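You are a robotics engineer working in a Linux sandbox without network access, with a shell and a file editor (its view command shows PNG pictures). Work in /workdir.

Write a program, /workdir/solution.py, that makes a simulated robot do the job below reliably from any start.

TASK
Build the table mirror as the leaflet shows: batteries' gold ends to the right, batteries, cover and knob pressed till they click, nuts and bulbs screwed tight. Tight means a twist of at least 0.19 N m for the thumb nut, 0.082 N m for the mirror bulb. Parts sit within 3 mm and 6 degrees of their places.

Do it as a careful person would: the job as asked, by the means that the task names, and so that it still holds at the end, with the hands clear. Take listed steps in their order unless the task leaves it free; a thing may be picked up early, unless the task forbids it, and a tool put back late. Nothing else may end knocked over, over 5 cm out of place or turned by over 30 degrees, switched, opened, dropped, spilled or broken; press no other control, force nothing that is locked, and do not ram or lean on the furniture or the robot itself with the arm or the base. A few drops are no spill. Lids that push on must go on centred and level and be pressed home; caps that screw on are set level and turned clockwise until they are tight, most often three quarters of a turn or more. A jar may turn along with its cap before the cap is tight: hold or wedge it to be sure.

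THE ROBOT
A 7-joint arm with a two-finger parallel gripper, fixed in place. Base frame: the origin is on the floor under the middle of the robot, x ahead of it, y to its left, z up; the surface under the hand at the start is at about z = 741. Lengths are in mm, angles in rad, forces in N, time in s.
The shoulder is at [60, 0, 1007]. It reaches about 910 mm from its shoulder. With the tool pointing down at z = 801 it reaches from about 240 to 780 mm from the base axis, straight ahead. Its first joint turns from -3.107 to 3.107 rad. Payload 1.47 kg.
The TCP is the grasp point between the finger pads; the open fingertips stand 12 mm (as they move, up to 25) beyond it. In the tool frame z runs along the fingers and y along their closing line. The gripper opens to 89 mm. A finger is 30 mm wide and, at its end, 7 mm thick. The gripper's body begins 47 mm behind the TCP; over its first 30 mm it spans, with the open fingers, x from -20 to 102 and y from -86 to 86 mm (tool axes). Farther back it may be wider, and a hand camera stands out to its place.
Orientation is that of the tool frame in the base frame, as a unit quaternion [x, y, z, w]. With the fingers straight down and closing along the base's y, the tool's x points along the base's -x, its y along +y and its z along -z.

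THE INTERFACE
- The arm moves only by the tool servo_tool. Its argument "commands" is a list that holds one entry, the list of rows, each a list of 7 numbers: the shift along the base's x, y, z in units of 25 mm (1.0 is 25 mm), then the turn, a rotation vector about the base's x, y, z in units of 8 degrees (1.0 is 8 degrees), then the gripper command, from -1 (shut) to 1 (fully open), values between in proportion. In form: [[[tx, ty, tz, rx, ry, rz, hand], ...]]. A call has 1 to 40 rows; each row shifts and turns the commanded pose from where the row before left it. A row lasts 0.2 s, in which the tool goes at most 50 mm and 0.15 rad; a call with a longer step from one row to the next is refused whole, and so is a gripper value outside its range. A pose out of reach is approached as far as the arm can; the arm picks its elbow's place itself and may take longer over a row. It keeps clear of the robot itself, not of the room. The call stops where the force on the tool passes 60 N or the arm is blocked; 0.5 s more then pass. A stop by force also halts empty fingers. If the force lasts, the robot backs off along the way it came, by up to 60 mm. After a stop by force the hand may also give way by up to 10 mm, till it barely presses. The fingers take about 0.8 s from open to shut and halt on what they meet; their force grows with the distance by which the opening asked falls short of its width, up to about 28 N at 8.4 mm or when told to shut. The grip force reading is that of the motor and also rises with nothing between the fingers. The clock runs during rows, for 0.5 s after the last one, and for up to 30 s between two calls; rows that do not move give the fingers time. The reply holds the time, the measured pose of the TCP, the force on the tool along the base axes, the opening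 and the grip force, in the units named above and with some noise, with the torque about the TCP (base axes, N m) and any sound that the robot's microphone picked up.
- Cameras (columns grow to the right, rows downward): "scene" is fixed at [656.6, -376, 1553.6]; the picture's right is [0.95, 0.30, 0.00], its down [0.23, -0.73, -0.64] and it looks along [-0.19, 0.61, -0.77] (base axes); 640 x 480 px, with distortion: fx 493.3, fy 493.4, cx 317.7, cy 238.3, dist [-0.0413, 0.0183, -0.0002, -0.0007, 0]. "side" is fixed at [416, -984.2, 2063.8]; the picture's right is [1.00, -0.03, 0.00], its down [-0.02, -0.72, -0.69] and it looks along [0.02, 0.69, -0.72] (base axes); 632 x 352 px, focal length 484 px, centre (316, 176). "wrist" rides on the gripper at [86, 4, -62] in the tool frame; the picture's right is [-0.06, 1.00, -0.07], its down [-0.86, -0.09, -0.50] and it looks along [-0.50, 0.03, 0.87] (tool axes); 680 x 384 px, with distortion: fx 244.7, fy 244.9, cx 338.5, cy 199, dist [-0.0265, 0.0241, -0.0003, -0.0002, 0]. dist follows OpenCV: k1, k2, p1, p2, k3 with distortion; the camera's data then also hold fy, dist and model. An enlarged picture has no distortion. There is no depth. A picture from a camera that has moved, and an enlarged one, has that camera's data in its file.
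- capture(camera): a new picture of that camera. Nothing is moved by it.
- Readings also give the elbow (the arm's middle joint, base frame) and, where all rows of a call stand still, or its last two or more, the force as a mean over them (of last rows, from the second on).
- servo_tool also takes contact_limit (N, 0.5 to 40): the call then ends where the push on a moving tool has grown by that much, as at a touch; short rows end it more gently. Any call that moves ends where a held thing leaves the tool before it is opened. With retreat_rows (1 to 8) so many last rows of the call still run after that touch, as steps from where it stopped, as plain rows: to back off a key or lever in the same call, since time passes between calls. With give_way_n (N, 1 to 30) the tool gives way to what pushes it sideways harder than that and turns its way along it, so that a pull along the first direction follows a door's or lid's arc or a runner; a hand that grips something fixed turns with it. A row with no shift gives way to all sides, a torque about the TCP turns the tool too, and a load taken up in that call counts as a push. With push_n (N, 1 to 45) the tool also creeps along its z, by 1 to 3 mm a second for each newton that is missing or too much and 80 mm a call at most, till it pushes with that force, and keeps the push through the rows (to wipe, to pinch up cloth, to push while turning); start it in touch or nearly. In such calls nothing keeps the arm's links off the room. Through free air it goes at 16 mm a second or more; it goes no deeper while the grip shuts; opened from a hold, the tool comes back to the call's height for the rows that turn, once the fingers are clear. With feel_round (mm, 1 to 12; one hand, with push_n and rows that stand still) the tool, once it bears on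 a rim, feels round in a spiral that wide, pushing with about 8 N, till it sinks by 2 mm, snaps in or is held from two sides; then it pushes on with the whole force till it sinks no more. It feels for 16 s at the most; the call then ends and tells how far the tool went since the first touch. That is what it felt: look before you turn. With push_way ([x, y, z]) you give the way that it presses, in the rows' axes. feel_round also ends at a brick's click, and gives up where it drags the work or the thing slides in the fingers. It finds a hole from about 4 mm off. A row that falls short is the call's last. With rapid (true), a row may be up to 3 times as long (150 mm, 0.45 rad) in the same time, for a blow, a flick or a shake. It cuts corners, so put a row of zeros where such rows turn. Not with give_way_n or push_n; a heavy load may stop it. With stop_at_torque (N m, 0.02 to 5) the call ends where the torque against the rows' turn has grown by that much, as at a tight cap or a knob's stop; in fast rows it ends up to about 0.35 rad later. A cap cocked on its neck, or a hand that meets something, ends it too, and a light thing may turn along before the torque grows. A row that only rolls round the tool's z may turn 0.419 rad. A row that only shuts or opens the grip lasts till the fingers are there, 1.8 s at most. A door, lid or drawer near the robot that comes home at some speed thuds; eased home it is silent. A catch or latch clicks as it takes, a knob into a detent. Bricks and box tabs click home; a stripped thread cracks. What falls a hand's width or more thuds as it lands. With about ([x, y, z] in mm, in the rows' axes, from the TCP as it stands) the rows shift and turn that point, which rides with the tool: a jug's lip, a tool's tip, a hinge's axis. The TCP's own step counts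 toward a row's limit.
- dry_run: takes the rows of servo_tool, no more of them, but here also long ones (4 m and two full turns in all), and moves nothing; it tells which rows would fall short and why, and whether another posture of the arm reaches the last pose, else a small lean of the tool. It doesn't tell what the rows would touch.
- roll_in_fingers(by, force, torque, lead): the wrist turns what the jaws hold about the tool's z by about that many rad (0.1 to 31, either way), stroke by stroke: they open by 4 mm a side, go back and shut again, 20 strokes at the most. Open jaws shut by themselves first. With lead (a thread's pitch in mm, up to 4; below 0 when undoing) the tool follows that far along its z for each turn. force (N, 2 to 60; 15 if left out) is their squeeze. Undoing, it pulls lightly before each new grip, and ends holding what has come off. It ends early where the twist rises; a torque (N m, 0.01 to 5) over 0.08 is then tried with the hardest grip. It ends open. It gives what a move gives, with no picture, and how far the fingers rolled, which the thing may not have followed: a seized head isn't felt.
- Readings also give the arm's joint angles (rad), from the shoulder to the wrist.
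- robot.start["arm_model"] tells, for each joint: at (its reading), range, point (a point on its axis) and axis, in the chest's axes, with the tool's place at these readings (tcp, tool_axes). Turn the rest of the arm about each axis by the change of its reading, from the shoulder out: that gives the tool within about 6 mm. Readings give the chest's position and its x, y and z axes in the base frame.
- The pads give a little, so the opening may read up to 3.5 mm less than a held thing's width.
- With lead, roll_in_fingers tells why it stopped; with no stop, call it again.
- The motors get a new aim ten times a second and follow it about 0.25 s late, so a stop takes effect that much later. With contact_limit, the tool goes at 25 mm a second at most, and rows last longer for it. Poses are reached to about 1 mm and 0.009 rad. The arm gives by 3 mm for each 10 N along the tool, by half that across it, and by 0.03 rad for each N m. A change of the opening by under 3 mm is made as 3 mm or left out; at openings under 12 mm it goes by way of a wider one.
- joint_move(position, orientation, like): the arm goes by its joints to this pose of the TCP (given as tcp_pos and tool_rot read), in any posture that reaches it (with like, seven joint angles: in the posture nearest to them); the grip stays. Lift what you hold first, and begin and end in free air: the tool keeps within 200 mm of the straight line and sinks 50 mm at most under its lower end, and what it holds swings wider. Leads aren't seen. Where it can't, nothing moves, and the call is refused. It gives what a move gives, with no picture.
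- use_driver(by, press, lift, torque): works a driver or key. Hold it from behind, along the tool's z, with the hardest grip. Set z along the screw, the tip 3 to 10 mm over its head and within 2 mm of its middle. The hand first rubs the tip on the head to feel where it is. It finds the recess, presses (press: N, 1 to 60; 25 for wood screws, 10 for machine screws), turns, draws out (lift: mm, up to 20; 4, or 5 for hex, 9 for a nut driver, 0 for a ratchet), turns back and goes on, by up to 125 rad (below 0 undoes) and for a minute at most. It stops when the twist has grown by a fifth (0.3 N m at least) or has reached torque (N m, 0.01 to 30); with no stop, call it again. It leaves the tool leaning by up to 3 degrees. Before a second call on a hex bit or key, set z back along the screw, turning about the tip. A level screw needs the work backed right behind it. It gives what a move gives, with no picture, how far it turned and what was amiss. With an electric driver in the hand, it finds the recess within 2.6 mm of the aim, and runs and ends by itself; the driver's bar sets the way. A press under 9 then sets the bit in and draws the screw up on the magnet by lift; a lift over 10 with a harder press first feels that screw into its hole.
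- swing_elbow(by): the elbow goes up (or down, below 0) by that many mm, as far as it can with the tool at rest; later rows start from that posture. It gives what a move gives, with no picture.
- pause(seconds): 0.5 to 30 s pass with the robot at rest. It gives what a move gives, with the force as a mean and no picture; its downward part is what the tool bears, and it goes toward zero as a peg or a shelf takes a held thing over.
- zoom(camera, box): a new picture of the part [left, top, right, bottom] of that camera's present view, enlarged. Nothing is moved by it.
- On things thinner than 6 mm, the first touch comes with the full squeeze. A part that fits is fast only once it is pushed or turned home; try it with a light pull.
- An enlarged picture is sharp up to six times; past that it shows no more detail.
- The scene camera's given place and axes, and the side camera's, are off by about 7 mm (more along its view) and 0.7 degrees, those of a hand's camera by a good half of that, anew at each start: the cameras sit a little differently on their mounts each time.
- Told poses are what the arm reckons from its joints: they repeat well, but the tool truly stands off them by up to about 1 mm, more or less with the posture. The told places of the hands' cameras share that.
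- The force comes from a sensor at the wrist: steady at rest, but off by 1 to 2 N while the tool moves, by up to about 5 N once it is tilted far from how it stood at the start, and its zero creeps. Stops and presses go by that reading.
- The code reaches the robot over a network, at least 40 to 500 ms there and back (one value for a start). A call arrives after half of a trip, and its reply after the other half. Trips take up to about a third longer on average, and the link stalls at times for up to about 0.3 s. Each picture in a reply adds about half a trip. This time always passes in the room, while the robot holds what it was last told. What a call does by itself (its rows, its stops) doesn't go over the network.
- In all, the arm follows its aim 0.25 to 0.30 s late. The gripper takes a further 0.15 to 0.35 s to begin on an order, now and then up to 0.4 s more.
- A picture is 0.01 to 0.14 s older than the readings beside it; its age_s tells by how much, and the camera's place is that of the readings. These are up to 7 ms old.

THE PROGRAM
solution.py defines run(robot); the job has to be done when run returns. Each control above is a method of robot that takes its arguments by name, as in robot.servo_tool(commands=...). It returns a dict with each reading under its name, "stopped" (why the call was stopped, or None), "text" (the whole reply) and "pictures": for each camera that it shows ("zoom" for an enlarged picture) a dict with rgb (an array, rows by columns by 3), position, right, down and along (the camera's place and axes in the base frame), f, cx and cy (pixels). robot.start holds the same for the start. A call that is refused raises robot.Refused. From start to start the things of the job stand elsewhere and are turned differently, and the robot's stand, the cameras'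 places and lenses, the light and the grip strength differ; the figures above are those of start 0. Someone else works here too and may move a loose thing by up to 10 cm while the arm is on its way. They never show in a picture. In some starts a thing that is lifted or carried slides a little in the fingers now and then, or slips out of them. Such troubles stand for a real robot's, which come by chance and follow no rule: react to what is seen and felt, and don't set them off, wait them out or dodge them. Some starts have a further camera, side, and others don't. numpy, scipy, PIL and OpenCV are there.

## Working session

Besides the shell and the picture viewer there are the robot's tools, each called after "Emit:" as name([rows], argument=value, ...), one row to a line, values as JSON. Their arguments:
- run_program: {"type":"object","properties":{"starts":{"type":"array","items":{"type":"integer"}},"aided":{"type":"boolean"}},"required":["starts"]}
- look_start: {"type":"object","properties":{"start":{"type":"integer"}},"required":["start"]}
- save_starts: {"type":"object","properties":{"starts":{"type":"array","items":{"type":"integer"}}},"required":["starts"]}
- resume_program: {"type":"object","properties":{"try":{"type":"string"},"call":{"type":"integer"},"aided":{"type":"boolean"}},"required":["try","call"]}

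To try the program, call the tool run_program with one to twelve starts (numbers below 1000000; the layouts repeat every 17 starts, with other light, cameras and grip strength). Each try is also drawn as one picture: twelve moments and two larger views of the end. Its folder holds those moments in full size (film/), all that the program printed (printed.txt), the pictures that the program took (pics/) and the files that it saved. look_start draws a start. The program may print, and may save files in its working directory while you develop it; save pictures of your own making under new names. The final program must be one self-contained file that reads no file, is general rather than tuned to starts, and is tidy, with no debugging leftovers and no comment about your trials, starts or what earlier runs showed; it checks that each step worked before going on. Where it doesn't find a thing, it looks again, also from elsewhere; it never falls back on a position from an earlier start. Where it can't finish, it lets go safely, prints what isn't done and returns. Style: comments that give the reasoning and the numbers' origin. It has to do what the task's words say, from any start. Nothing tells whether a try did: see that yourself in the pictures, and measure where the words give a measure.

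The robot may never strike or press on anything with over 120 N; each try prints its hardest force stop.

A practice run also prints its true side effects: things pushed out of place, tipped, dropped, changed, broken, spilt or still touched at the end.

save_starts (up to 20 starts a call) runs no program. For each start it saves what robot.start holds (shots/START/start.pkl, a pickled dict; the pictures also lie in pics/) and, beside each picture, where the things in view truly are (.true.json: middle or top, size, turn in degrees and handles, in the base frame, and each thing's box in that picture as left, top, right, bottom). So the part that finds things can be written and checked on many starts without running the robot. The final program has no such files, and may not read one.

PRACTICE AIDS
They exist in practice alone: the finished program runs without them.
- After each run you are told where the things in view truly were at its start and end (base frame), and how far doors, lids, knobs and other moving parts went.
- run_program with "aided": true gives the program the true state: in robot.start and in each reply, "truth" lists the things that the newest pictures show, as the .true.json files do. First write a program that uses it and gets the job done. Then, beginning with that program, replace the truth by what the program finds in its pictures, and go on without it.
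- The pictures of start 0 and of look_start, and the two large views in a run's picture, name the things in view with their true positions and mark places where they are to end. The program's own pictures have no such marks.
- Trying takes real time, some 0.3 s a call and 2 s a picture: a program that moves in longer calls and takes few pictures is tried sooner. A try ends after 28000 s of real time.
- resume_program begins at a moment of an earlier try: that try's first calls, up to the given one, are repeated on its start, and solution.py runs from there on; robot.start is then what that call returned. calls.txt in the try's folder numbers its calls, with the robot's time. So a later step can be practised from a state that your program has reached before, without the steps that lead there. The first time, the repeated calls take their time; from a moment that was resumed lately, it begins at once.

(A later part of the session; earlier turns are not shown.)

```bash
cd /workdir && cat src/0_doc.py src/a_geometry.py src/b_vision.py
```

```text
"""Build the table mirror as its leaflet shows.

The fits have about 0.5 mm of play and the fixed cameras are off by 7 mm, so all
measuring is done with the wrist camera, which is first calibrated on the mirror's
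base. Things are found by their colours and measured by laying edge models on the
pictures. For each step the part is looked at again, gripped where the hand has
room, measured in the hand, lowered by touch, then pressed till it clicks or
screwed till it bears the twist, and checked in its place. A step that fails
raises a Setback: the hand is freed, a lost part is searched for, and the step
begins again.
"""
import contextlib
import functools
import itertools
from collections import namedtuple

import cv2
import numpy as np
from scipy.spatial import cKDTree
from scipy.spatial.transform import Rotation

# ---------------------------------------------------------------------------
# Geometry. Poses are 4 x 4 matrices; lengths are in mm and angles in rad.
# ---------------------------------------------------------------------------

X, Y, Z = np.eye(3)


def unit(v):
    v = np.asarray(v, float)
    return v / np.maximum(np.linalg.norm(v, axis=-1, keepdims=True), 1e-12)


def wrap(angle):
    return (angle + np.pi) % (2 * np.pi) - np.pi


def heading(v):
    return float(np.arctan2(v[1], v[0]))


def level(angle):
    """The horizontal unit vector with this heading."""
    return np.array([np.cos(angle), np.sin(angle), 0.0])


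def pose(axes=np.eye(3), at=(0, 0, 0)):
    T = np.eye(4)
    T[:3, :3], T[:3, 3] = axes, at
    return T


def shift(by):
    return pose(at=by)


def raised(T, by):
    return shift(by * Z) @ T


def turn(rotvec):
    return pose(Rotation.from_rotvec(rotvec).as_matrix())


def frame(z, x, at=(0, 0, 0)):
    """The pose with this z axis whose x axis is as near as can be to x."""
    z = unit(z)
    y = unit(np.cross(z, x))
    return pose(np.c_[np.cross(y, z), y, z], at)


def inverse(T):
    return np.linalg.inv(T)


def put(T, points):
    return np.asarray(points, float) @ T[:3, :3].T + T[:3, 3]


def turn_between(A, B):
    """The rotation vector, in the base's axes, that takes pose A to pose B."""
    return Rotation.from_matrix(B[:3, :3] @ A[:3, :3].T).as_rotvec()


def angle_between(a, b):
    return float(np.arccos(np.clip(unit(a) @ unit(b), -1, 1)))


def gap(A, B):
    return float(np.linalg.norm(A[:3, 3] - B[:3, 3]))


class Solids:
    """A set of boxes and cylinders (axis z), for clearances and sight lines."""

    def __init__(self, poses=(), halves=(), rounds=()):
        self.T = np.reshape(poses, (-1, 4, 4))
        self.half = np.reshape(halves, (-1, 3)).astype(float)
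        self.round = np.array(rounds, bool)

    @staticmethod
    def box(xs, ys, zs):
        span = np.array([xs, ys, zs], float)
        return Solids(shift(span.mean(1)), np.ptp(span, axis=1) / 2, [False])

    @staticmethod
    def cylinder(radius, zs, at=(0, 0)):
        return Solids(shift([*at, np.mean(zs)]), [radius, radius, np.ptp(zs) / 2], [True])

    def __add__(self, other):
        return Solids(np.r_[self.T, other.T], np.r_[self.half, other.half], np.r_[self.round, other.round])

    def __getitem__(self, which):
        return Solids(self.T[which], self.half[which], self.round[which])

    def placed(self, T, scale=1.0):
        scaled = self.T.copy()
        scaled[:, :3, 3] *= scale
        return Solids(T @ scaled, self.half * scale, self.round)

    def near(self, point, reach):
        return self[self.distances([point])[:, 0] < reach]

    def _local(self, points):
        return (np.asarray(points, float)[None] - self.T[:, None, :3, 3]) @ self.T[:, :3, :3]

    def distances(self, points):
        q = np.abs(self._local(points))
        q[self.round, :, 0] = np.hypot(q[self.round, :, 0], q[self.round, :, 1])
        q[self.round, :, 1] = 0
        q -= self.half[:, None]
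        return np.linalg.norm(np.maximum(q, 0), axis=2) + np.minimum(q.max(2), 0)

    def distance(self, points):
        """Signed distance from each point to the nearest solid."""
        return self.distances(points).min(0, initial=1e3)

    def hide(self, eye, points, grow):
        """Which points lie behind a solid, as seen from eye, if the solids are larger by grow."""
        o = self._local([eye])
        d = self._local(points) - o + 1e-9
        half = np.maximum(self.half + grow, 1e-3)[:, None]
        a, b = (-half - o) / d, (half - o) / d
        enter, leave = np.minimum(a, b).max(2), np.maximum(a, b).min(2)
        o, d, radius = o[self.round, :, :2], d[self.round, :, :2], half[self.round, :, 0]
        dd, od = (d * d).sum(2), (o * d).sum(2)
        root = np.sqrt(np.maximum(od ** 2 - dd * ((o * o).sum(2) - radius ** 2), 0))
        enter[self.round] = np.maximum(enter[self.round], (-od - root) / dd)
        leave[self.round] = np.minimum(leave[self.round], (-od + root) / dd)
        return ((enter < leave) & (enter < 1) & (enter > 0)).any(0)

    def skin(self, step):
        """Points on the surfaces, about step apart."""
        parts = []
        for T, half, is_round in zip(self.T, self.half, self.round):
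            ticks = [np.linspace(-1, 1, int(np.ceil(2 * h / step)) + 1) for h in half]
            q = np.stack(np.meshgrid(*ticks), -1).reshape(-1, 3)
            q = q[np.abs(q).max(1) == 1]
            if is_round:
                q[:, :2] = unit(q[:, :2]) * np.abs(q[:, :2]).max(1, keepdims=True)
            parts.append(put(T, q * half))
        return np.concatenate(parts)


class Hull:
    """Points on solids that move with the tool, to measure their room."""

    def __init__(self, solids):
        self.centres, self.radii = solids.T[:, :3, 3], np.linalg.norm(solids.half, axis=1)
        steps = np.maximum(self.radii / 8, 3)
        self.skins = [solids[[k]].skin(step) for k, step in enumerate(steps)]
        self.allowance = steps - 3      # large solids have fewer points and are given more room for it

    def clearance(self, T, obstacles, enough):
        """The least distance to the obstacles at tool pose T, if it is less than enough."""
        close = obstacles.distances(put(T, self.centres)) - self.radii - self.allowance < enough
        return min([enough] + [obstacles[close[:, k]].distance(put(T, self.skins[k])).min() - self.allowance[k]
                               for k in np.flatnonzero(close.any(0))])
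# ---------------------------------------------------------------------------
# Seeing: every pose is measured by laying a model's edges on the pictures.
# ---------------------------------------------------------------------------

ANY, WHITE, CREAM, PINK, WARM, BRASS, DARK, RED, STEEL, GLASS = range(10)


def above(value, limit, width):
    """A soft step from 0 to 1 at limit."""
    return 0.5 + 0.5 * np.tanh((value - limit) / width)


def likeness(rgb, colour):
    """How well white-balanced pixels match a colour, from 0 to 1.

    Ratios of channels are used, since the exposure changes with every picture.
    As (log r/g, log g/b) the table is near (-0.17, 0.22), wood (0.27, 0.46),
    brass (0.27, 0.85), the bulbs (0.03, 0.1) and the pink plastic (0.2 to 0.7, 0.1).
    """
    log = np.log(np.maximum(rgb, 0) + 6)
    a, b, value = log[..., 0] - log[..., 1], log[..., 1] - log[..., 2], rgb.max(-1)
    if colour == WHITE:
        return above(0.12, np.abs(a - 0.02), 0.04) * above(0.2, np.abs(b), 0.06) * above(value, 70, 20)
    if colour == CREAM:
        return above(0.14, np.abs(a - 0.04), 0.04) * above(0.3, np.abs(b), 0.07) * above(value, 65, 20)
    if colour == PINK:
        return above(a, 0.11, 0.04) * above(0.42 * a + 0.11, b, 0.06) * above(value, 35, 12)
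    if colour == WARM:
        return above(b, np.maximum(0.42 * a + 0.12, 0.24), 0.06) * above(a, 0.03, 0.05)
    if colour == BRASS:
        return above(b, 0.75, 0.2)
    if colour == DARK:
        return above(70, value, 25)
    if colour == RED:
        return above(a, 0.6, 0.2) * above(0.5 * a, b, 0.1)
    if colour == STEEL:
        return above(a, -0.14, 0.06)
    if colour == GLASS:
        return above(0.09, b, 0.04) * above(0.05, a, 0.04) * above(value, 70, 20)
    return np.ones(rgb.shape[:-1], np.float32)


class Lens:
    """What is known of the wrist camera: its seat on the tool and its colour cast."""

    def __init__(self, told_seat):
        self.told_seat = told_seat
        self.seat = told_seat.copy()
        self.balance = np.ones(3, np.float32)


def camera_pose(picture):
    axes = np.c_[picture["right"], picture["down"], picture["along"]]
    return pose(Rotation.from_matrix(axes).as_matrix(), picture["position"])


class View:
    """An enlarged, and therefore undistorted, picture of the wrist camera."""

    def __init__(self, picture, lens, width):
        self.lens, self.width, self.f = lens, width, picture["f"]
        self.rgb = cv2.GaussianBlur(np.float32(picture["rgb"]), (0, 0), 0.8)
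        self.size = np.array(self.rgb.shape[1::-1])
        self.centre = np.array([picture["cx"], picture["cy"]]) - 0.5    # pixel centres at whole numbers
        self.told, self.true_colours = camera_pose(picture), True

    @property
    def tool(self):
        return self.told @ inverse(self.lens.told_seat)

    @property
    def T(self):
        return self.tool @ self.lens.seat

    @property
    def eye(self):
        return self.T[:3, 3]

    def project(self, points):
        q = put(inverse(self.T), points)
        return self.f * q[..., :2] / np.maximum(q[..., 2:], 1) + self.centre

    def holds(self, uv, margin=1):
        return ((uv >= margin) & (uv < self.size - 1 - margin)).all(-1)

    def on_plane(self, uv, height):
        """Where the sight lines through these pixels meet a horizontal plane."""
        xy = (np.asarray(uv, float) - self.centre) / self.f
        rays = np.concatenate([xy, np.ones_like(xy[..., :1])], -1) @ self.T[:3, :3].T
        return self.eye + rays * (height - self.eye[2]) / np.minimum(rays[..., 2:], -0.05)

    def colours(self, uv):
        """White-balanced colours at a two-dimensional array of pixel places."""
        return cv2.remap(self.rgb, np.float32(uv), None, cv2.INTER_LINEAR,
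                         borderMode=cv2.BORDER_REPLICATE) * self.lens.balance

    def hand(self):
        return hand_solids(self.width, with_camera=False).placed(self.tool)


class Shape:
    """A thing's model at the nominal size: its solids and the edges that show.

    An edge has the normals of its two faces. It is an outline where just one of
    them faces the camera and a crease where both do. A mark (paint, a hole's
    rim) has its face's normal and the way from its colour outwards.
    """

    def __init__(self):
        self.solids = Solids()
        self.lines, self.rings, self.cones = [], [], []

    def skin(self):
        return self.solids.skin(5)

    @property
    def middle(self):
        return (self.skin.min(0) + self.skin.max(0)) / 2

    @property
    def radius(self):
        return np.linalg.norm(self.skin - self.middle, axis=1).max()

    def line(self, a, b, first, second, colour, mark=False):
        self.lines.append((np.array(a, float), np.array(b, float), first, second, colour, mark))

    def block(self, xs, ys, zs, colour=None, corner=0.0, solid=True):
        """A box; with rounded corners its upright edges are left out."""
        if solid:
            self.solids += Solids.box(xs, ys, zs)
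        if colour is None:
            return
        span = np.array([xs, ys, zs], float)
        for k in range(2 if corner else 3):
            i, j = (k + 1) % 3, (k + 2) % 3
            for p, q in itertools.product((0, 1), repeat=2):
                ends = np.zeros((2, 3))
                ends[:, i], ends[:, j], ends[:, k] = span[i, p], span[j, q], span[k] + [corner, -corner]
                self.line(*ends, np.eye(3)[i] * (2 * p - 1), np.eye(3)[j] * (2 * q - 1), colour)

    def patch(self, xs, ys, z, colour):
        """A rectangular mark on a face that looks up."""
        for k in (0, 1):
            self.line((xs[k], ys[0], z), (xs[k], ys[1], z), Z, X * (2 * k - 1), colour, True)
            self.line((xs[0], ys[k], z), (xs[1], ys[k], z), Z, Y * (2 * k - 1), colour, True)

    def hole(self, radius, z, at=(0, 0)):
        self.rings.append((np.array([*at, z], float), radius, (0, 1), (1, 0), ANY, True))

    def lathe(self, profile, colour, at=(0, 0), smooth=False, solid=True):
        """A turned body; its profile lists (radius, z) from the foot up."""
        profile = np.array(profile, float)
        normals = unit(np.diff(profile, axis=0) @ [[0, -1], [1, 0]])
        normals = np.r_[[[0, -1]], normals, [[0, 1]]]
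        for k, (radius, z) in enumerate(profile):
            if radius:
                self.rings.append((np.array([*at, z]), radius, *normals[k:k + 2], colour, None if smooth else False))
        for low, high, normal in zip(profile, profile[1:], normals[1:]):
            if high[1] > low[1]:
                self.cones.append((np.array([*at, 0.0]), low, high, normal, colour))
                if solid:
                    self.solids += Solids.cylinder((low[0] + high[0]) / 2, (low[1], high[1]), at)

    def edges(self, eye, step):
        """Points on the edges that face eye, with tangent, outward way, colour and weight."""
        found = []

        def add(points, tangents, first, second, colour, mark):
            sight = unit(eye - points)
            one, two = (sight * first).sum(1), (sight * second).sum(1)
            crease = (one > 0.05) & (two > 0.05) & (mark is False)
            keep = one > 0.2 if mark else crease | ((one > 0) != (two > 0))
            rows = np.zeros((len(points), 11))
            rows[:, :3], rows[:, 3:6], rows[:, 6:9] = points, tangents, second if mark else first + second
            rows[:, 9], rows[:, 10] = np.where(crease, ANY, colour), np.where(crease, 0.4, 1)
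            found.append(rows[keep])

        def along(a, b):
            count = max(1, int(np.linalg.norm(b - a) / step))
            return a + (np.arange(count)[:, None] + 0.5) / count * (b - a)

        for a, b, *rest in self.lines:
            add(along(a, b), unit(b - a), *rest)
        for centre, radius, first, second, *rest in self.rings:
            angles = np.linspace(0, 2 * np.pi, max(12, int(6.3 * radius / step)), endpoint=False)
            out = np.c_[np.cos(angles), np.sin(angles), 0 * angles]
            add(centre + radius * out, np.cross(Z, out), out * first[0] + Z * first[1],
                out * second[0] + Z * second[1], *rest)
        for foot, low, high, normal, colour in self.cones:
            # A cone's outline lies where its normal is square to the sight line.
            e = eye - foot
            cosine = (normal[0] * low[0] - normal[1] * (e[2] - low[1])) / (normal[0] * np.hypot(*e[:2]) + 1e-9)
            for side in (-1, 1) if abs(cosine) < 0.98 else ():
                out = level(heading(e) + side * np.arccos(cosine))
                a, b = foot + out * low[0] + Z * low[1], foot + out * high[0] + Z * high[1]
                add(along(a, b), unit(b - a), unit(eye - a), out * normal[0] + Z * normal[1], colour, True)
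        return np.concatenate(found)


class Thing:
    """A thing of some kind, with its pose and size factor."""

    def __init__(self, kind, T, scale):
        self.kind, self.shape, self.T, self.scale = kind, SHAPES[kind], T, scale
        self.share = 0.0            # of its edges that showed when it was found
        self.doubted = False        # whether it seemed to have been moved when the hand last came for it
        self.moves = 0              # how often it has been put down again
        self.twist = 0.0            # the most that its thread has borne at rest

    def at(self, *point):
        """A point given in the nominal model's axes, in the base frame."""
        return put(self.T, np.array(point, float) * self.scale)

    @property
    def middle(self):
        return self.at(*self.shape.middle)

    @property
    def top(self):
        return np.r_[self.middle[:2], self.skin()[:, 2].max()]

    @property
    def lying(self):
        return abs(self.T[2, 2]) < 0.7

    def skin(self):
        return put(self.T, self.shape.skin * self.scale)

    def solids(self):
        return self.shape.solids.placed(self.T, self.scale)

    def moved(self, T):
        return Thing(self.kind, T, self.scale)


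def all_solids(things):
    return sum((thing.solids() for thing in things), Solids())


class Edges:
    """A thing's visible edge points in one view, each with the picture's edges near it."""

    def __init__(self, thing, view, reach, others):
        self.view = view
        eye = view.eye
        own = thing.solids()
        mm_per_px = max(own.distance([eye])[0], 40) / view.f
        rows = thing.shape.edges(put(inverse(thing.T), eye) / thing.scale, 5 * mm_per_px)
        rows = rows[view.holds(view.project(put(thing.T, rows[:, :3] * thing.scale)), 4)]
        rows = rows[::len(rows) // 700 + 1]
        points = put(thing.T, rows[:, :3] * thing.scale)
        # Edge points lie on their own solids: they are tested from a little way off them.
        lifted = points + 0.8 * unit(rows[:, 6:9]) @ thing.T[:3, :3].T + 2 * unit(eye - points)
        seen = ~(own.hide(eye, lifted, -0.4) | others.hide(eye, lifted, 0.2) | view.hand().hide(eye, points, 1.2))
        rows, points = rows[seen], points[seen]
        self.model, self.weight, self.count = rows[:, :3], rows[:, 10], len(rows)
        if not self.count:
            return
        self.uv = view.project(points)
        tangent = unit(view.project(points + 0.1 * rows[:, 3:6] @ thing.T[:3, :3].T) - self.uv)
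        outward = view.project(points + 0.1 * rows[:, 6:9] @ thing.T[:3, :3].T) - self.uv
        self.normal = tangent @ [[0, -1], [1, 0]]
        self.normal *= np.where((self.normal * outward).sum(1) < 0, -1, 1)[:, None]
        self.mm = put(inverse(view.T), points)[:, 2] / view.f
        colours = np.where(view.true_colours, rows[:, 9], ANY).astype(int)
        self._search(tangent, colours, int(np.clip(reach / np.median(self.mm), 3, 60)))

    def _search(self, tangent, colours, reach):
        """Rate each colour step along the normals, the more if the right colour ends there."""
        ticks = np.arange(-reach - 3, reach + 4)
        uv = self.uv[:, None] + ticks[:, None] * self.normal[:, None]
        rgb = sum(self.view.colours(uv + k * tangent[:, None]) for k in (-1.5, 0, 1.5)) / 3
        slope = np.sqrt(rgb[:, 2:] + 8) - np.sqrt(rgb[:, :-2] + 8)
        grey = slope.mean(2, keepdims=True)
        step = np.linalg.norm(grey + 3 * (slope - grey), axis=2)    # a shadow changes the grey alone
        left, middle, right = step[:, 1:-3], step[:, 2:-2], step[:, 3:-1]
        peak = (middle >= left) & (middle > right) & (middle > 0.3) & self.view.holds(uv[:, 3:-3])
        self.offset = ticks[3:-3] + 0.5 * (right - left) / np.maximum(2 * middle - left - right, 1e-6) * peak
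        self.rating = peak * middle / (middle + 1.2)
        for colour in set(colours) - {ANY}:
            match = likeness(rgb[colours == colour], colour)
            self.rating[colours == colour] *= (0.08 + 0.92 * match[:, 1:-5]) * (1 - 0.75 * match[:, 5:-1])
        self.rating[colours == ANY] *= 0.7

    def compare(self, thing, spread, swell=0.0):
        """Each point's miss in mm from its likeliest edge, that edge's rating, and the way of the miss."""
        T = self.view.T
        q = put(inverse(T) @ thing.T, self.model * thing.scale)
        now = ((self.view.f * q[:, :2] / q[:, 2:] + self.view.centre - self.uv) * self.normal).sum(1)
        miss = (self.offset - now[:, None]) * self.mm[:, None] - swell
        rating = self.rating * np.exp(-0.5 * (miss / np.maximum(spread, 0.8 * self.mm)[:, None]) ** 2)
        best = np.arange(self.count), rating.argmax(1)
        way = np.c_[self.normal, -(self.normal * q[:, :2]).sum(1) / q[:, 2]] @ T[:3, :3].T
        return miss[best], rating[best], way


def fit(thing, views, reach, slide, tilt, others=Solids(), about=None, resize=0.0, reseat=False):
    """Move a thing till its edges lie on those of the views; return the share that do.

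    reach is how far off it may be. slide and tilt tell how sure its pose is
    beforehand (standard deviations) along and round the axes of the frame
    about, by default its own; resize is the same for its size. With reseat the
    camera's seat is fitted too: it is told to about 5 mm and 0.008 rad.
    Two more errors are fitted so that they are not taken for the thing's: blur
    and rounded corners swell all outlines by about 0.15 mm, and from posture
    to posture the arm stands off its told pose by about 0.5 mm.
    """
    lens = views[0].lens
    posture = np.cumsum([0] + [gap(a.told, b.told) > 1 for a, b in zip(views, views[1:])])
    doubt = np.r_[np.ones(3) * slide, np.ones(3) * tilt, resize, np.repeat([5, 0.008], 3) * reseat, 0.15,
                  np.full(3 * posture[-1] + 3, 0.5 * (posture[-1] > 0))]
    about = thing.T if about is None else about
    relative, gone = inverse(about) @ thing.T, np.zeros(len(doubt))

    def seen_from(k):
        return thing.moved(shift((gone * doubt)[14 + 3 * k:][:3]) @ thing.T)

    for search in (reach, max(reach / 3, 0.9), 0.9)[:3 if reach > 2.7 else 2]:
        sets = [(k, edges) for k, view in zip(posture, views)
                if (edges := Edges(seen_from(k), view, search, others)).count > 3]
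        if not sets:
            return 0.0
        for spread in np.maximum(search * np.array([0.6, 0.5, 0.4, 0.3, 0.22, 0.22]), 0.25):
            normal_matrix, pull = np.eye(len(doubt)), -gone
            for k, edges in sets:
                miss, rating, way = edges.compare(seen_from(k), spread, gone[13] * doubt[13])
                own, arm = way @ about[:3, :3], put(relative, edges.model * thing.scale)
                seen, sight = way @ edges.view.T[:3, :3], put(inverse(edges.view.T) @ about, arm)
                J = doubt * np.c_[own, np.cross(arm, own), (arm * own).sum(1), -seen, -np.cross(sight, seen),
                                  np.ones(edges.count), np.kron(np.eye(posture[-1] + 1)[k], way)]
                # Errors of neighbouring points go together: a view counts as 40 points at the most.
                error = np.maximum(spread, edges.mm) / 2
                weight = rating * edges.weight * min(1, 40 / edges.count) / error ** 2
                normal_matrix += J.T @ (J * weight[:, None])
                pull = pull + J.T @ (miss * weight)
            change = np.linalg.solve(normal_matrix, pull)
            gone += change
            gone[13] = np.clip(gone[13], -3, 3)     # more would be another edge, not blur
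            change *= doubt
            about = about @ shift(change[:3]) @ turn(change[3:6])
            thing.T, thing.scale = about @ relative, thing.scale * (1 + change[6])
            lens.seat = lens.seat @ shift(change[7:10]) @ turn(change[10:13])
    met = sum((edges.weight * np.minimum(edges.compare(seen_from(k), 0.45)[1] / 0.2, 1)).sum() for k, edges in sets)
    return float(met / (sum(edges.weight.sum() for _, edges in sets) + 3))      # a few points alone prove nothing
```

```bash
cd /workdir && cat src/c_shapes.py src/e_finding.py
```

```text
# ---------------------------------------------------------------------------
# Models. The kit's measures are those of the leaflet's plan view and of
# close-ups, for a base 260 mm long; all parts share one size factor.
# ---------------------------------------------------------------------------

KIT = {"pane": 1, "pillar": 2, "bar": 1, "cup": 1, "bulb": 3, "cover": 1, "knob": 1, "battery": 2, "nut": 2}
DECK = 31.0                   # the base's top face
ROD_X, ROD_Y, ROD_TOP = 100.0, 44.0, 192.5
WELL_Y, CELL_PITCH = -26.0, 28.0
PLUS_X = 42.0                 # the red marks, at the batteries' gold ends
CUP_AT, KNOB_AT = (-85.0, -30.0), (85.0, -30.0)
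SHAFT_TOP = 43.0
PILLAR_TOP, PANE_TOP = 130.0, 124.0
BAR_TOP, SOCKET_TOP, SOCKET_PITCH = 16.0, 29.5, 52.0
NUT_TOP, KNOB_TOP, CUP_TOP, COVER_TOP, BULB_TOP = 14.2, 17.0, 55.0, 14.0, 62.0
CELL_RADIUS, CELL_HALF, BULB_RADIUS = 7.0, 24.3, 14.0
TRAY_FLOOR, RIM_TOP, RACK_TOP = 5.0, 15.5, 20.0
# A thread's pitch, the task's twist with 0.03 N m to spare, the part's width, and the fingertips' height on it.
Thread = namedtuple("Thread", "pitch torque width tips")
THREADS = {"nut": Thread(1.25, 0.22, 26.8, 5), "bulb": Thread(2.75, 0.11, 28, 28)}


def base_shape():
    shape = Shape()
    shape.block((-130, 130), (-70, 70), (3.3, DECK - 0.2), WHITE, corner=14, solid=False)
    wx, wy = 26.5, (WELL_Y - 31.2, WELL_Y + 31.2)
    for xs, ys in (((-130, -wx), (-70, 70)), ((wx, 130), (-70, 70)), ((-wx, wx), (-70, wy[0])), ((-wx, wx), (wy[1], 70))):
        shape.block(xs, ys, (0, DECK))
    shape.block((-wx, wx), wy, (0, 10))
    for k, side in enumerate((-1, 1)):
        shape.line((side * wx, wy[0], DECK), (side * wx, wy[1], DECK), Z, -side * X, ANY)
        shape.line((-wx, wy[k], DECK), (wx, wy[k], DECK), Z, -side * Y, ANY)
        y = WELL_Y + side * CELL_PITCH / 2
        for a, b in ((3.2, 0.6), (0.6, 3.2)):
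            shape.patch((PLUS_X - a, PLUS_X + a), (y - b, y + b), DECK, RED)
        shape.lathe([(4, DECK + 6), (4, ROD_TOP - 1.7), (2.9, ROD_TOP)], STEEL, (side * ROD_X, ROD_Y), smooth=True)
        xs = sorted((side * 84.3, side * 112))
        shape.patch(xs, (ROD_Y - 10.6, ROD_Y + 10.6), DECK + 4.7, ANY)
    shape.hole(20.5, DECK + 7, CUP_AT)
    shape.hole(23.4, DECK + 7, CUP_AT)
    shape.lathe([(3, DECK), (3, SHAFT_TOP - 1), (2.2, SHAFT_TOP)], ANY, KNOB_AT)
    return shape


def turned_shape(profile, colour, bore=0.0, smooth=False):
    shape = Shape()
    shape.lathe(profile, colour, smooth=smooth)
    if bore:
        shape.hole(bore, profile[-1][1])
    return shape


def battery_shape():
    """Its z runs from the middle to the gold end."""
    shape = Shape()
    shape.lathe([(CELL_RADIUS, -CELL_HALF), (CELL_RADIUS, 9.3)], DARK, smooth=True)
    shape.rings.pop()
    shape.rings.append((9.3 * Z, CELL_RADIUS, (1, 0), (0, 1), DARK, True))
    shape.lathe([(CELL_RADIUS, 9.3), (CELL_RADIUS, CELL_HALF)], BRASS, smooth=True)
    shape.rings.pop(-2)
    return shape


def cover_shape():
    shape = Shape()
    shape.block((-32, 32), (-36, 36), (1.3, 2.6), PINK, corner=4, solid=False)
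    shape.block((-32, 32), (-36, 36), (0, 2.6))
    shape.block((-16, 16), (-6, 6), (2.6, COVER_TOP))
    return shape


def pillar_shape():
    """Its z is the bore's axis and its x points out of the groove."""
    shape = Shape()
    shape.block((-11, 15), (-10, 10), (0, PILLAR_TOP), PINK)
    shape.lines = [line for line in shape.lines if not (line[0][0] == line[1][0] == 15 and line[0][1] != line[1][1])]
    for side in (-1, 1):
        shape.line((15, side * 4.2, PILLAR_TOP), (15, side * 10, PILLAR_TOP), X, Z, PINK)
        shape.line((15, side * 2.6, 0), (15, side * 10, 0), X, -Z, PINK)
        shape.line((15, side * 2.6, 0), (15, side * 2.6, PILLAR_TOP - 8), X, side * Y, ANY, True)
    shape.hole(4.6, PILLAR_TOP)
    return shape


def pane_shape(end_marks=()):
    """Its faces mirror the room, so only the bluish rims are of use."""
    shape = Shape()
    shape.block((-91.5, 91.5), (-2, 2), (0, PANE_TOP))
    shape.patch((-91.5, 91.5), (-2, 2), PANE_TOP, GLASS)
    for x, y in itertools.product((-1, 1), repeat=2):
        shape.line((91.5 * x, 2 * y, 0), (91.5 * x, 2 * y, PANE_TOP), x * X, y * Y, ANY)
    for x, z in itertools.product((-1, 1), end_marks):
        shape.line((91.5 * x, -2, z), (91.5 * x, 2, z), Z, x * X, ANY, True)
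    return shape


def bar_shape():
    shape = Shape()
    shape.block((-118, 118), (-16, 16), (0, BAR_TOP), WHITE)
    for side in (-1, 1):
        shape.hole(4.5, BAR_TOP, (side * ROD_X, 0))
    for k in (-1, 0, 1):
        shape.lathe([(11.3, BAR_TOP), (11.3, SOCKET_TOP - 0.6), (10.7, SOCKET_TOP)], ANY, (k * SOCKET_PITCH, 0))
        shape.hole(6.7, SOCKET_TOP, (k * SOCKET_PITCH, 0))
    return shape


def tray_shape():
    shape = Shape()
    shape.block((-135, 135), (-115, 115), (0, RIM_TOP), WARM, corner=14, solid=False)
    shape.block((-135, 135), (-115, 115), (0, TRAY_FLOOR))
    for side in (-1, 1):
        shape.block(sorted((side * 130, side * 135)), (-115, 115), (0, RIM_TOP))
        shape.block((-135, 135), sorted((side * 110, side * 115)), (0, RIM_TOP))
    return shape


def rack_shape():
    """The tray that has the bulb rack and the battery cradles."""
    shape = tray_shape()
    shape.block((-100, 100), (58, 92), (TRAY_FLOOR, RACK_TOP), ANY)
    for x in (-75, 0, 75):
        shape.hole(7, RACK_TOP, (x, 75))
    for x, y in itertools.product((-92, -58), (-30, -75)):
        shape.block((x - 3, x + 3), (y - 7.5, y + 7.5), (TRAY_FLOOR, 9))
        for side in (-9, 9):
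            shape.block((x - 3, x + 3), (y + side - 1.5, y + side + 1.5), (TRAY_FLOOR, 17.3))
            shape.patch((x - 2.8, x + 2.8), (y + side - 1.3, y + side + 1.3), 17.3, ANY)
    return shape


def leaflet_shape(height=297):
    """An A3 board that leans back; its origin is the middle of its lower edge."""
    shape, board = Shape(), turn(1.10 * X)
    shape.patch((-210, 210), (0, height), 0, WHITE)
    shape.lines = [(*put(board, line[:4]), *line[4:]) for line in shape.lines[:3]]     # the top is out of view
    shape.solids = Solids.box((-210, 210), (0, 297), (-6, 0)).placed(board)
    return shape


SHAPES = {
    "leaflet": leaflet_shape(),
    "base": base_shape(), "battery": battery_shape(), "cover": cover_shape(), "pillar": pillar_shape(),
    "pane": pane_shape(), "bar": bar_shape(), "tray": tray_shape(), "rack": rack_shape(),
    "nut": turned_shape([(13.4, 4.3), (13.4, NUT_TOP - 0.5), (12.9, NUT_TOP)], ANY, 4.3),
    "knob": turned_shape([(15, 0), (15, KNOB_TOP - 1), (14, KNOB_TOP)], PINK),
    "cup": turned_shape([(19.9, 1), (19.9, CUP_TOP - 0.5), (19.4, CUP_TOP)], ANY, 16.8),
    "bulb": turned_shape([(10.6, 12), (13, 16), (13, 24.5), (14, 32), (14, 48), (12.1, 55), (7, 60.1),
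                          (0, BULB_TOP)], CREAM, smooth=True),
}
SHAPES["bulb"].lathe([(3.5, 0.3), (5.7, 2.5), (5.7, 12)], ANY, smooth=True)
SHAPES["nut"].solids += Solids.cylinder(9, (0, 4.3))
SHAPES["cup"].rings.append((4.2 * Z, 19.9, (1, 0), (0, 1), ANY, True))     # a groove, which tells foot from mouth


def symmetries(kind):
    """The turns that leave a thing as it is; round ones are tried every 10 degrees."""
    count = {"pillar": 1, "base": 1, "leaflet": 1, "rack": 1, "cover": 2, "pane": 2, "bar": 2, "tray": 2}.get(kind, 36)
    return np.array([turn(2 * np.pi * k / count * Z) for k in range(count)])


def fingertip(width):
    """How far the fingertips stand beyond the TCP: they swing on links of 55 mm."""
    return float(np.sqrt(55.0 ** 2 - (width / 2 - 8.9) ** 2) - 30.0)


def hand_solids(width, with_camera=True):
    """The hand in the tool's axes: finger plates, their ribs and links, the body and the camera."""
    tip, solids = fingertip(width), Solids()
    for side in (-1, 1):
        for x, inner, outer, back, front in ((16, 0, 7, 40, 0), (8, 7, 13.5, 42, 8), (13, 2, 17.5, 56, 40),
                                             (6, 15, 33, 70, 50), (6, 30, 51 - width / 9, 90, 60)):
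            ys = side * (width / 2 + inner), side * (width / 2 + outer)
            solids += Solids.box((-x, x), ys, (tip - back, tip - front))
    solids += Solids.box((-22, 31), (-52, 52), (-80, -47)) + Solids.box((-38, 38), (-52, 52), (-160, -80))
    if with_camera:
        solids += Solids.box((-56, -32), (-22, 22), (-122, -80)) + Solids.cylinder(45, (-260, -160))
        solids += Solids.box(*[(-17, 17)] * 3).placed(shift([95, 0, -81]) @ turn(-0.52 * Y))
        solids += Solids.box((36, 90), (-7, 7), (-130, -88))
    return solids


@functools.cache
def hand_hull(width):
    return Hull(hand_solids(width))
# ---------------------------------------------------------------------------
# Finding things: colours give guesses, and the fit of the edges tells which are right.
# ---------------------------------------------------------------------------

SEEN = 0.6                    # a thing that is there shows about 0.8 of its edges, a wrong guess about 0.4
GLIMPSED = 0.42               # a pale bulb over the white base, or half hidden by the fingers, shows down to 0.5
LYING = turn(np.pi / 2 * Y)
FACES = {"battery": [LYING], "bulb": [np.eye(4), LYING], "cup": [np.eye(4), LYING],
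         "pillar": [np.eye(4)] + [LYING @ turn(k * np.pi / 2 * Z) for k in range(4)]}
# What to look for from above, where that differs from the model: the pane's upright ends tell where it stops.
SIGNS = {"leaflet": leaflet_shape(140), "base": Shape(), "pane": pane_shape(end_marks=range(34, 120, 12))}
SIGNS["base"].block((-130, 130), (-70, 70), (0, DECK), WHITE)


def rests(kind, scale):
    """The poses in which a thing can rest on the plane z = 0, with its middle over the origin."""
    shape = SHAPES[kind]
    return [shift(-scale * np.r_[put(T, shape.middle)[:2], put(T, shape.skin)[:, 2].min()]) @ T
            for T in FACES.get(kind, [np.eye(4)])]


def fit_resting(bench, thing, views, reach, height=3.0, resize=0.0):
    """Fit a thing that rests on something: one that stands is upright, one that lies may slope."""
    about = frame(Z, thing.T[:3, 2 if thing.lying else 0], thing.middle)
    if not thing.lying:
        thing.T = about @ shift(-thing.scale * thing.shape.middle)
    tilt = (0, 0.1, 0.15) if thing.lying else (0, 0, 0.15)
    return fit(thing, views, reach, (reach, reach, height), tilt, bench.obstacles(thing), about, resize=resize)


class Layers:
    """Views laid on horizontal squares round centre. Only what is at a square's height coincides on it."""

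    def __init__(self, views, centre, radius, cell):
        self.views, self.centre, self.cell = views, centre, cell
        ticks = np.arange(-radius, radius + 1, cell)
        self.grid = centre * [1, 1, 0] + ticks[:, None, None] * X + ticks[None, :, None] * Y
        self.pictures = []          # not a number where they show the hand
        for view in views:
            uv = np.stack(np.meshgrid(*[np.linspace(0, n - 1, n // 8) for n in view.size]), -1)
            hand = view.hand().hide(view.eye, view.on_plane(uv, centre[2]).reshape(-1, 3), 2).reshape(uv.shape[:2])
            self.pictures.append(view.rgb * view.lens.balance)
            self.pictures[-1][cv2.resize(np.float32(hand), view.size) > 0] = np.nan
        self.edge_maps = {}

    def _lay(self, pictures, height):
        last, seen = len(self.grid) - 1, []
        corners = np.array([[0, 0], [0, last], [last, 0], [last, last]])
        for view, picture in zip(self.views, pictures):
            q = put(inverse(view.T), self.grid[corners[:, 1], corners[:, 0]] + height * Z)
            warp = cv2.getPerspectiveTransform(np.float32(view.f * q[:, :2] / q[:, 2:] + view.centre), np.float32(corners))
            seen.append(cv2.warpPerspective(picture, warp, (last + 1, last + 1), borderValue=(np.nan,) * 3))
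        return np.array(seen)

    @staticmethod
    def _mean(seen):
        return np.nansum(seen, 0) / np.float32(np.isfinite(seen).sum(0) + 0.2)

    def colours(self, colour):
        """A function of the height: how well each place has the colour, in the mean of the views and at the least."""
        matches = [np.float32(likeness(picture, colour)) for picture in self.pictures]

        @functools.cache
        def at(height):
            seen = self._lay(matches, height)
            return self._mean(seen), np.nan_to_num(np.fmin.reduce(seen), nan=0.5)
        return at

    def edges(self, height):
        """Each place's edge: its strength, up to 1, times the cosine and the sine of twice its normal's heading."""
        if height not in self.edge_maps:
            x, y = np.gradient(np.sqrt(self._lay(self.pictures, height) + 8), axis=(1, 2))
            xx, xy, yy = (np.einsum("...k,...k", a, b) for a, b in ((x, x), (x, y), (y, y)))
            size = xx + yy + 0.5        # grain and noise stay under 0.5
            self.edge_maps[height] = self._mean((xx - yy) / size), self._mean(2 * xy / size)
        return self.edge_maps[height]

    def probes(self, points, table):
        """For each point of a thing: its height, the thing's places that keep it on the square, and where it is then."""
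        def window(by):
            return slice(max(by, 0), len(self.grid) + min(by, 0))

        for i, j, k in np.rint(points / self.cell).astype(int):
            yield table + k * self.cell, (window(-i), window(-j)), (window(i), window(j))


def guesses(bench, kind, layers):
    """Poses, the likeliest first, where the kind's colours fill its outline and end there, and a part's edges show."""
    shape, scale = SIGNS.get(kind, SHAPES[kind]), 1.0 if kind == "leaflet" else bench.scale
    cell, colours, found = layers.cell, functools.cache(layers.colours), []
    # Parts may lie on the table, a tray, its ribs, the rack, one another or the base. They score 0.5 to 0.9.
    floors, least = ((1, 6, 12, 18, DECK), 0.33) if kind in KIT else ((0,), 0.15)
    for face, rest in enumerate(rests(kind, scale)):
        rows = shape.edges(put(inverse(rest), 3000 * Z) / scale, shape.radius / 6)
        coloured, half_span = rows[:, 9] != ANY, np.hypot(*put(rest, rows[:, :3] * scale).T[:2]).max()
        yaws = np.arange(0, 2 * np.pi / (len(symmetries(kind)) if rest[2, 2] > 0.5 else 1), 2 * cell / half_span)
        for yaw, floor in itertools.product(yaws, floors):
            if kind == "leaflet" and level(yaw + np.pi / 2) @ bench.outward(layers.centre) < 0.2:
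                continue        # it faces the robot
            score, T = np.zeros(layers.grid.shape[:2], np.float32), raised(turn(yaw * Z), floor * scale) @ rest
            points, outward = put(T, rows[:, :3] * scale), unit(rows[:, 6:9] @ T[:3, :3].T * [1, 1, 0])
            for outside, by in enumerate((-cell, 1.3 * cell)):
                probes = layers.probes((points + by * outward)[coloured], bench.table)
                for colour, (height, here, there) in zip(rows[coloured, 9], probes):
                    score[here] += np.float32((1 - 2 * outside) / coloured.sum()) * colours(colour)(height)[outside][there]
            if kind in KIT:
                for (x, y, _), (height, here, there) in zip(outward, layers.probes(points, bench.table)):
                    for share, layer in zip((x * x - y * y, 2 * x * y), layers.edges(height)):
                        score[here] += np.float32(share / len(points)) * layer[there]
                score /= 1 + coloured.any()
            for i, j in np.argwhere((score > least) & (score == cv2.dilate(score, np.ones((9, 9))))):
                found.append((score[i, j], face, yaw, shift(layers.grid[i, j] + bench.table * Z) @ T))
    kept = []
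    for _, face, yaw, T in sorted(found, key=lambda guess: -guess[0]):
        thing = Thing(kind, T, scale)
        if all(face != f or abs(wrap(yaw - a)) > 1.2 or np.hypot(*(thing.middle - p)[:2]) > 6 * cell for f, a, p in kept):
            kept.append((face, yaw, thing.middle))
            yield thing


def find(bench, kind, count, layers, resize=0.0, least=SEEN):
    """Add up to count things of this kind to the bench; return them."""
    def new(thing):
        return all(other.solids().distance([thing.middle])[0] > 0
                   and (other.kind not in KIT and kind in KIT or np.linalg.norm(other.middle - thing.middle) > 5 * layers.cell)
                   for other in bench.things)

    tried, found = list(itertools.islice(filter(new, guesses(bench, kind, layers)), 4 + 4 * count)), []
    for thing in tried:
        thing.share = fit_resting(bench, thing, layers.views, 2.5 * layers.cell, 3 if kind in KIT else 0.5, resize)
    for thing in sorted(tried, key=lambda thing: -thing.share):
        if thing.share > least and new(thing) and len(found) < count:
            found.append(thing)
            bench.things.append(thing)
    return found
```

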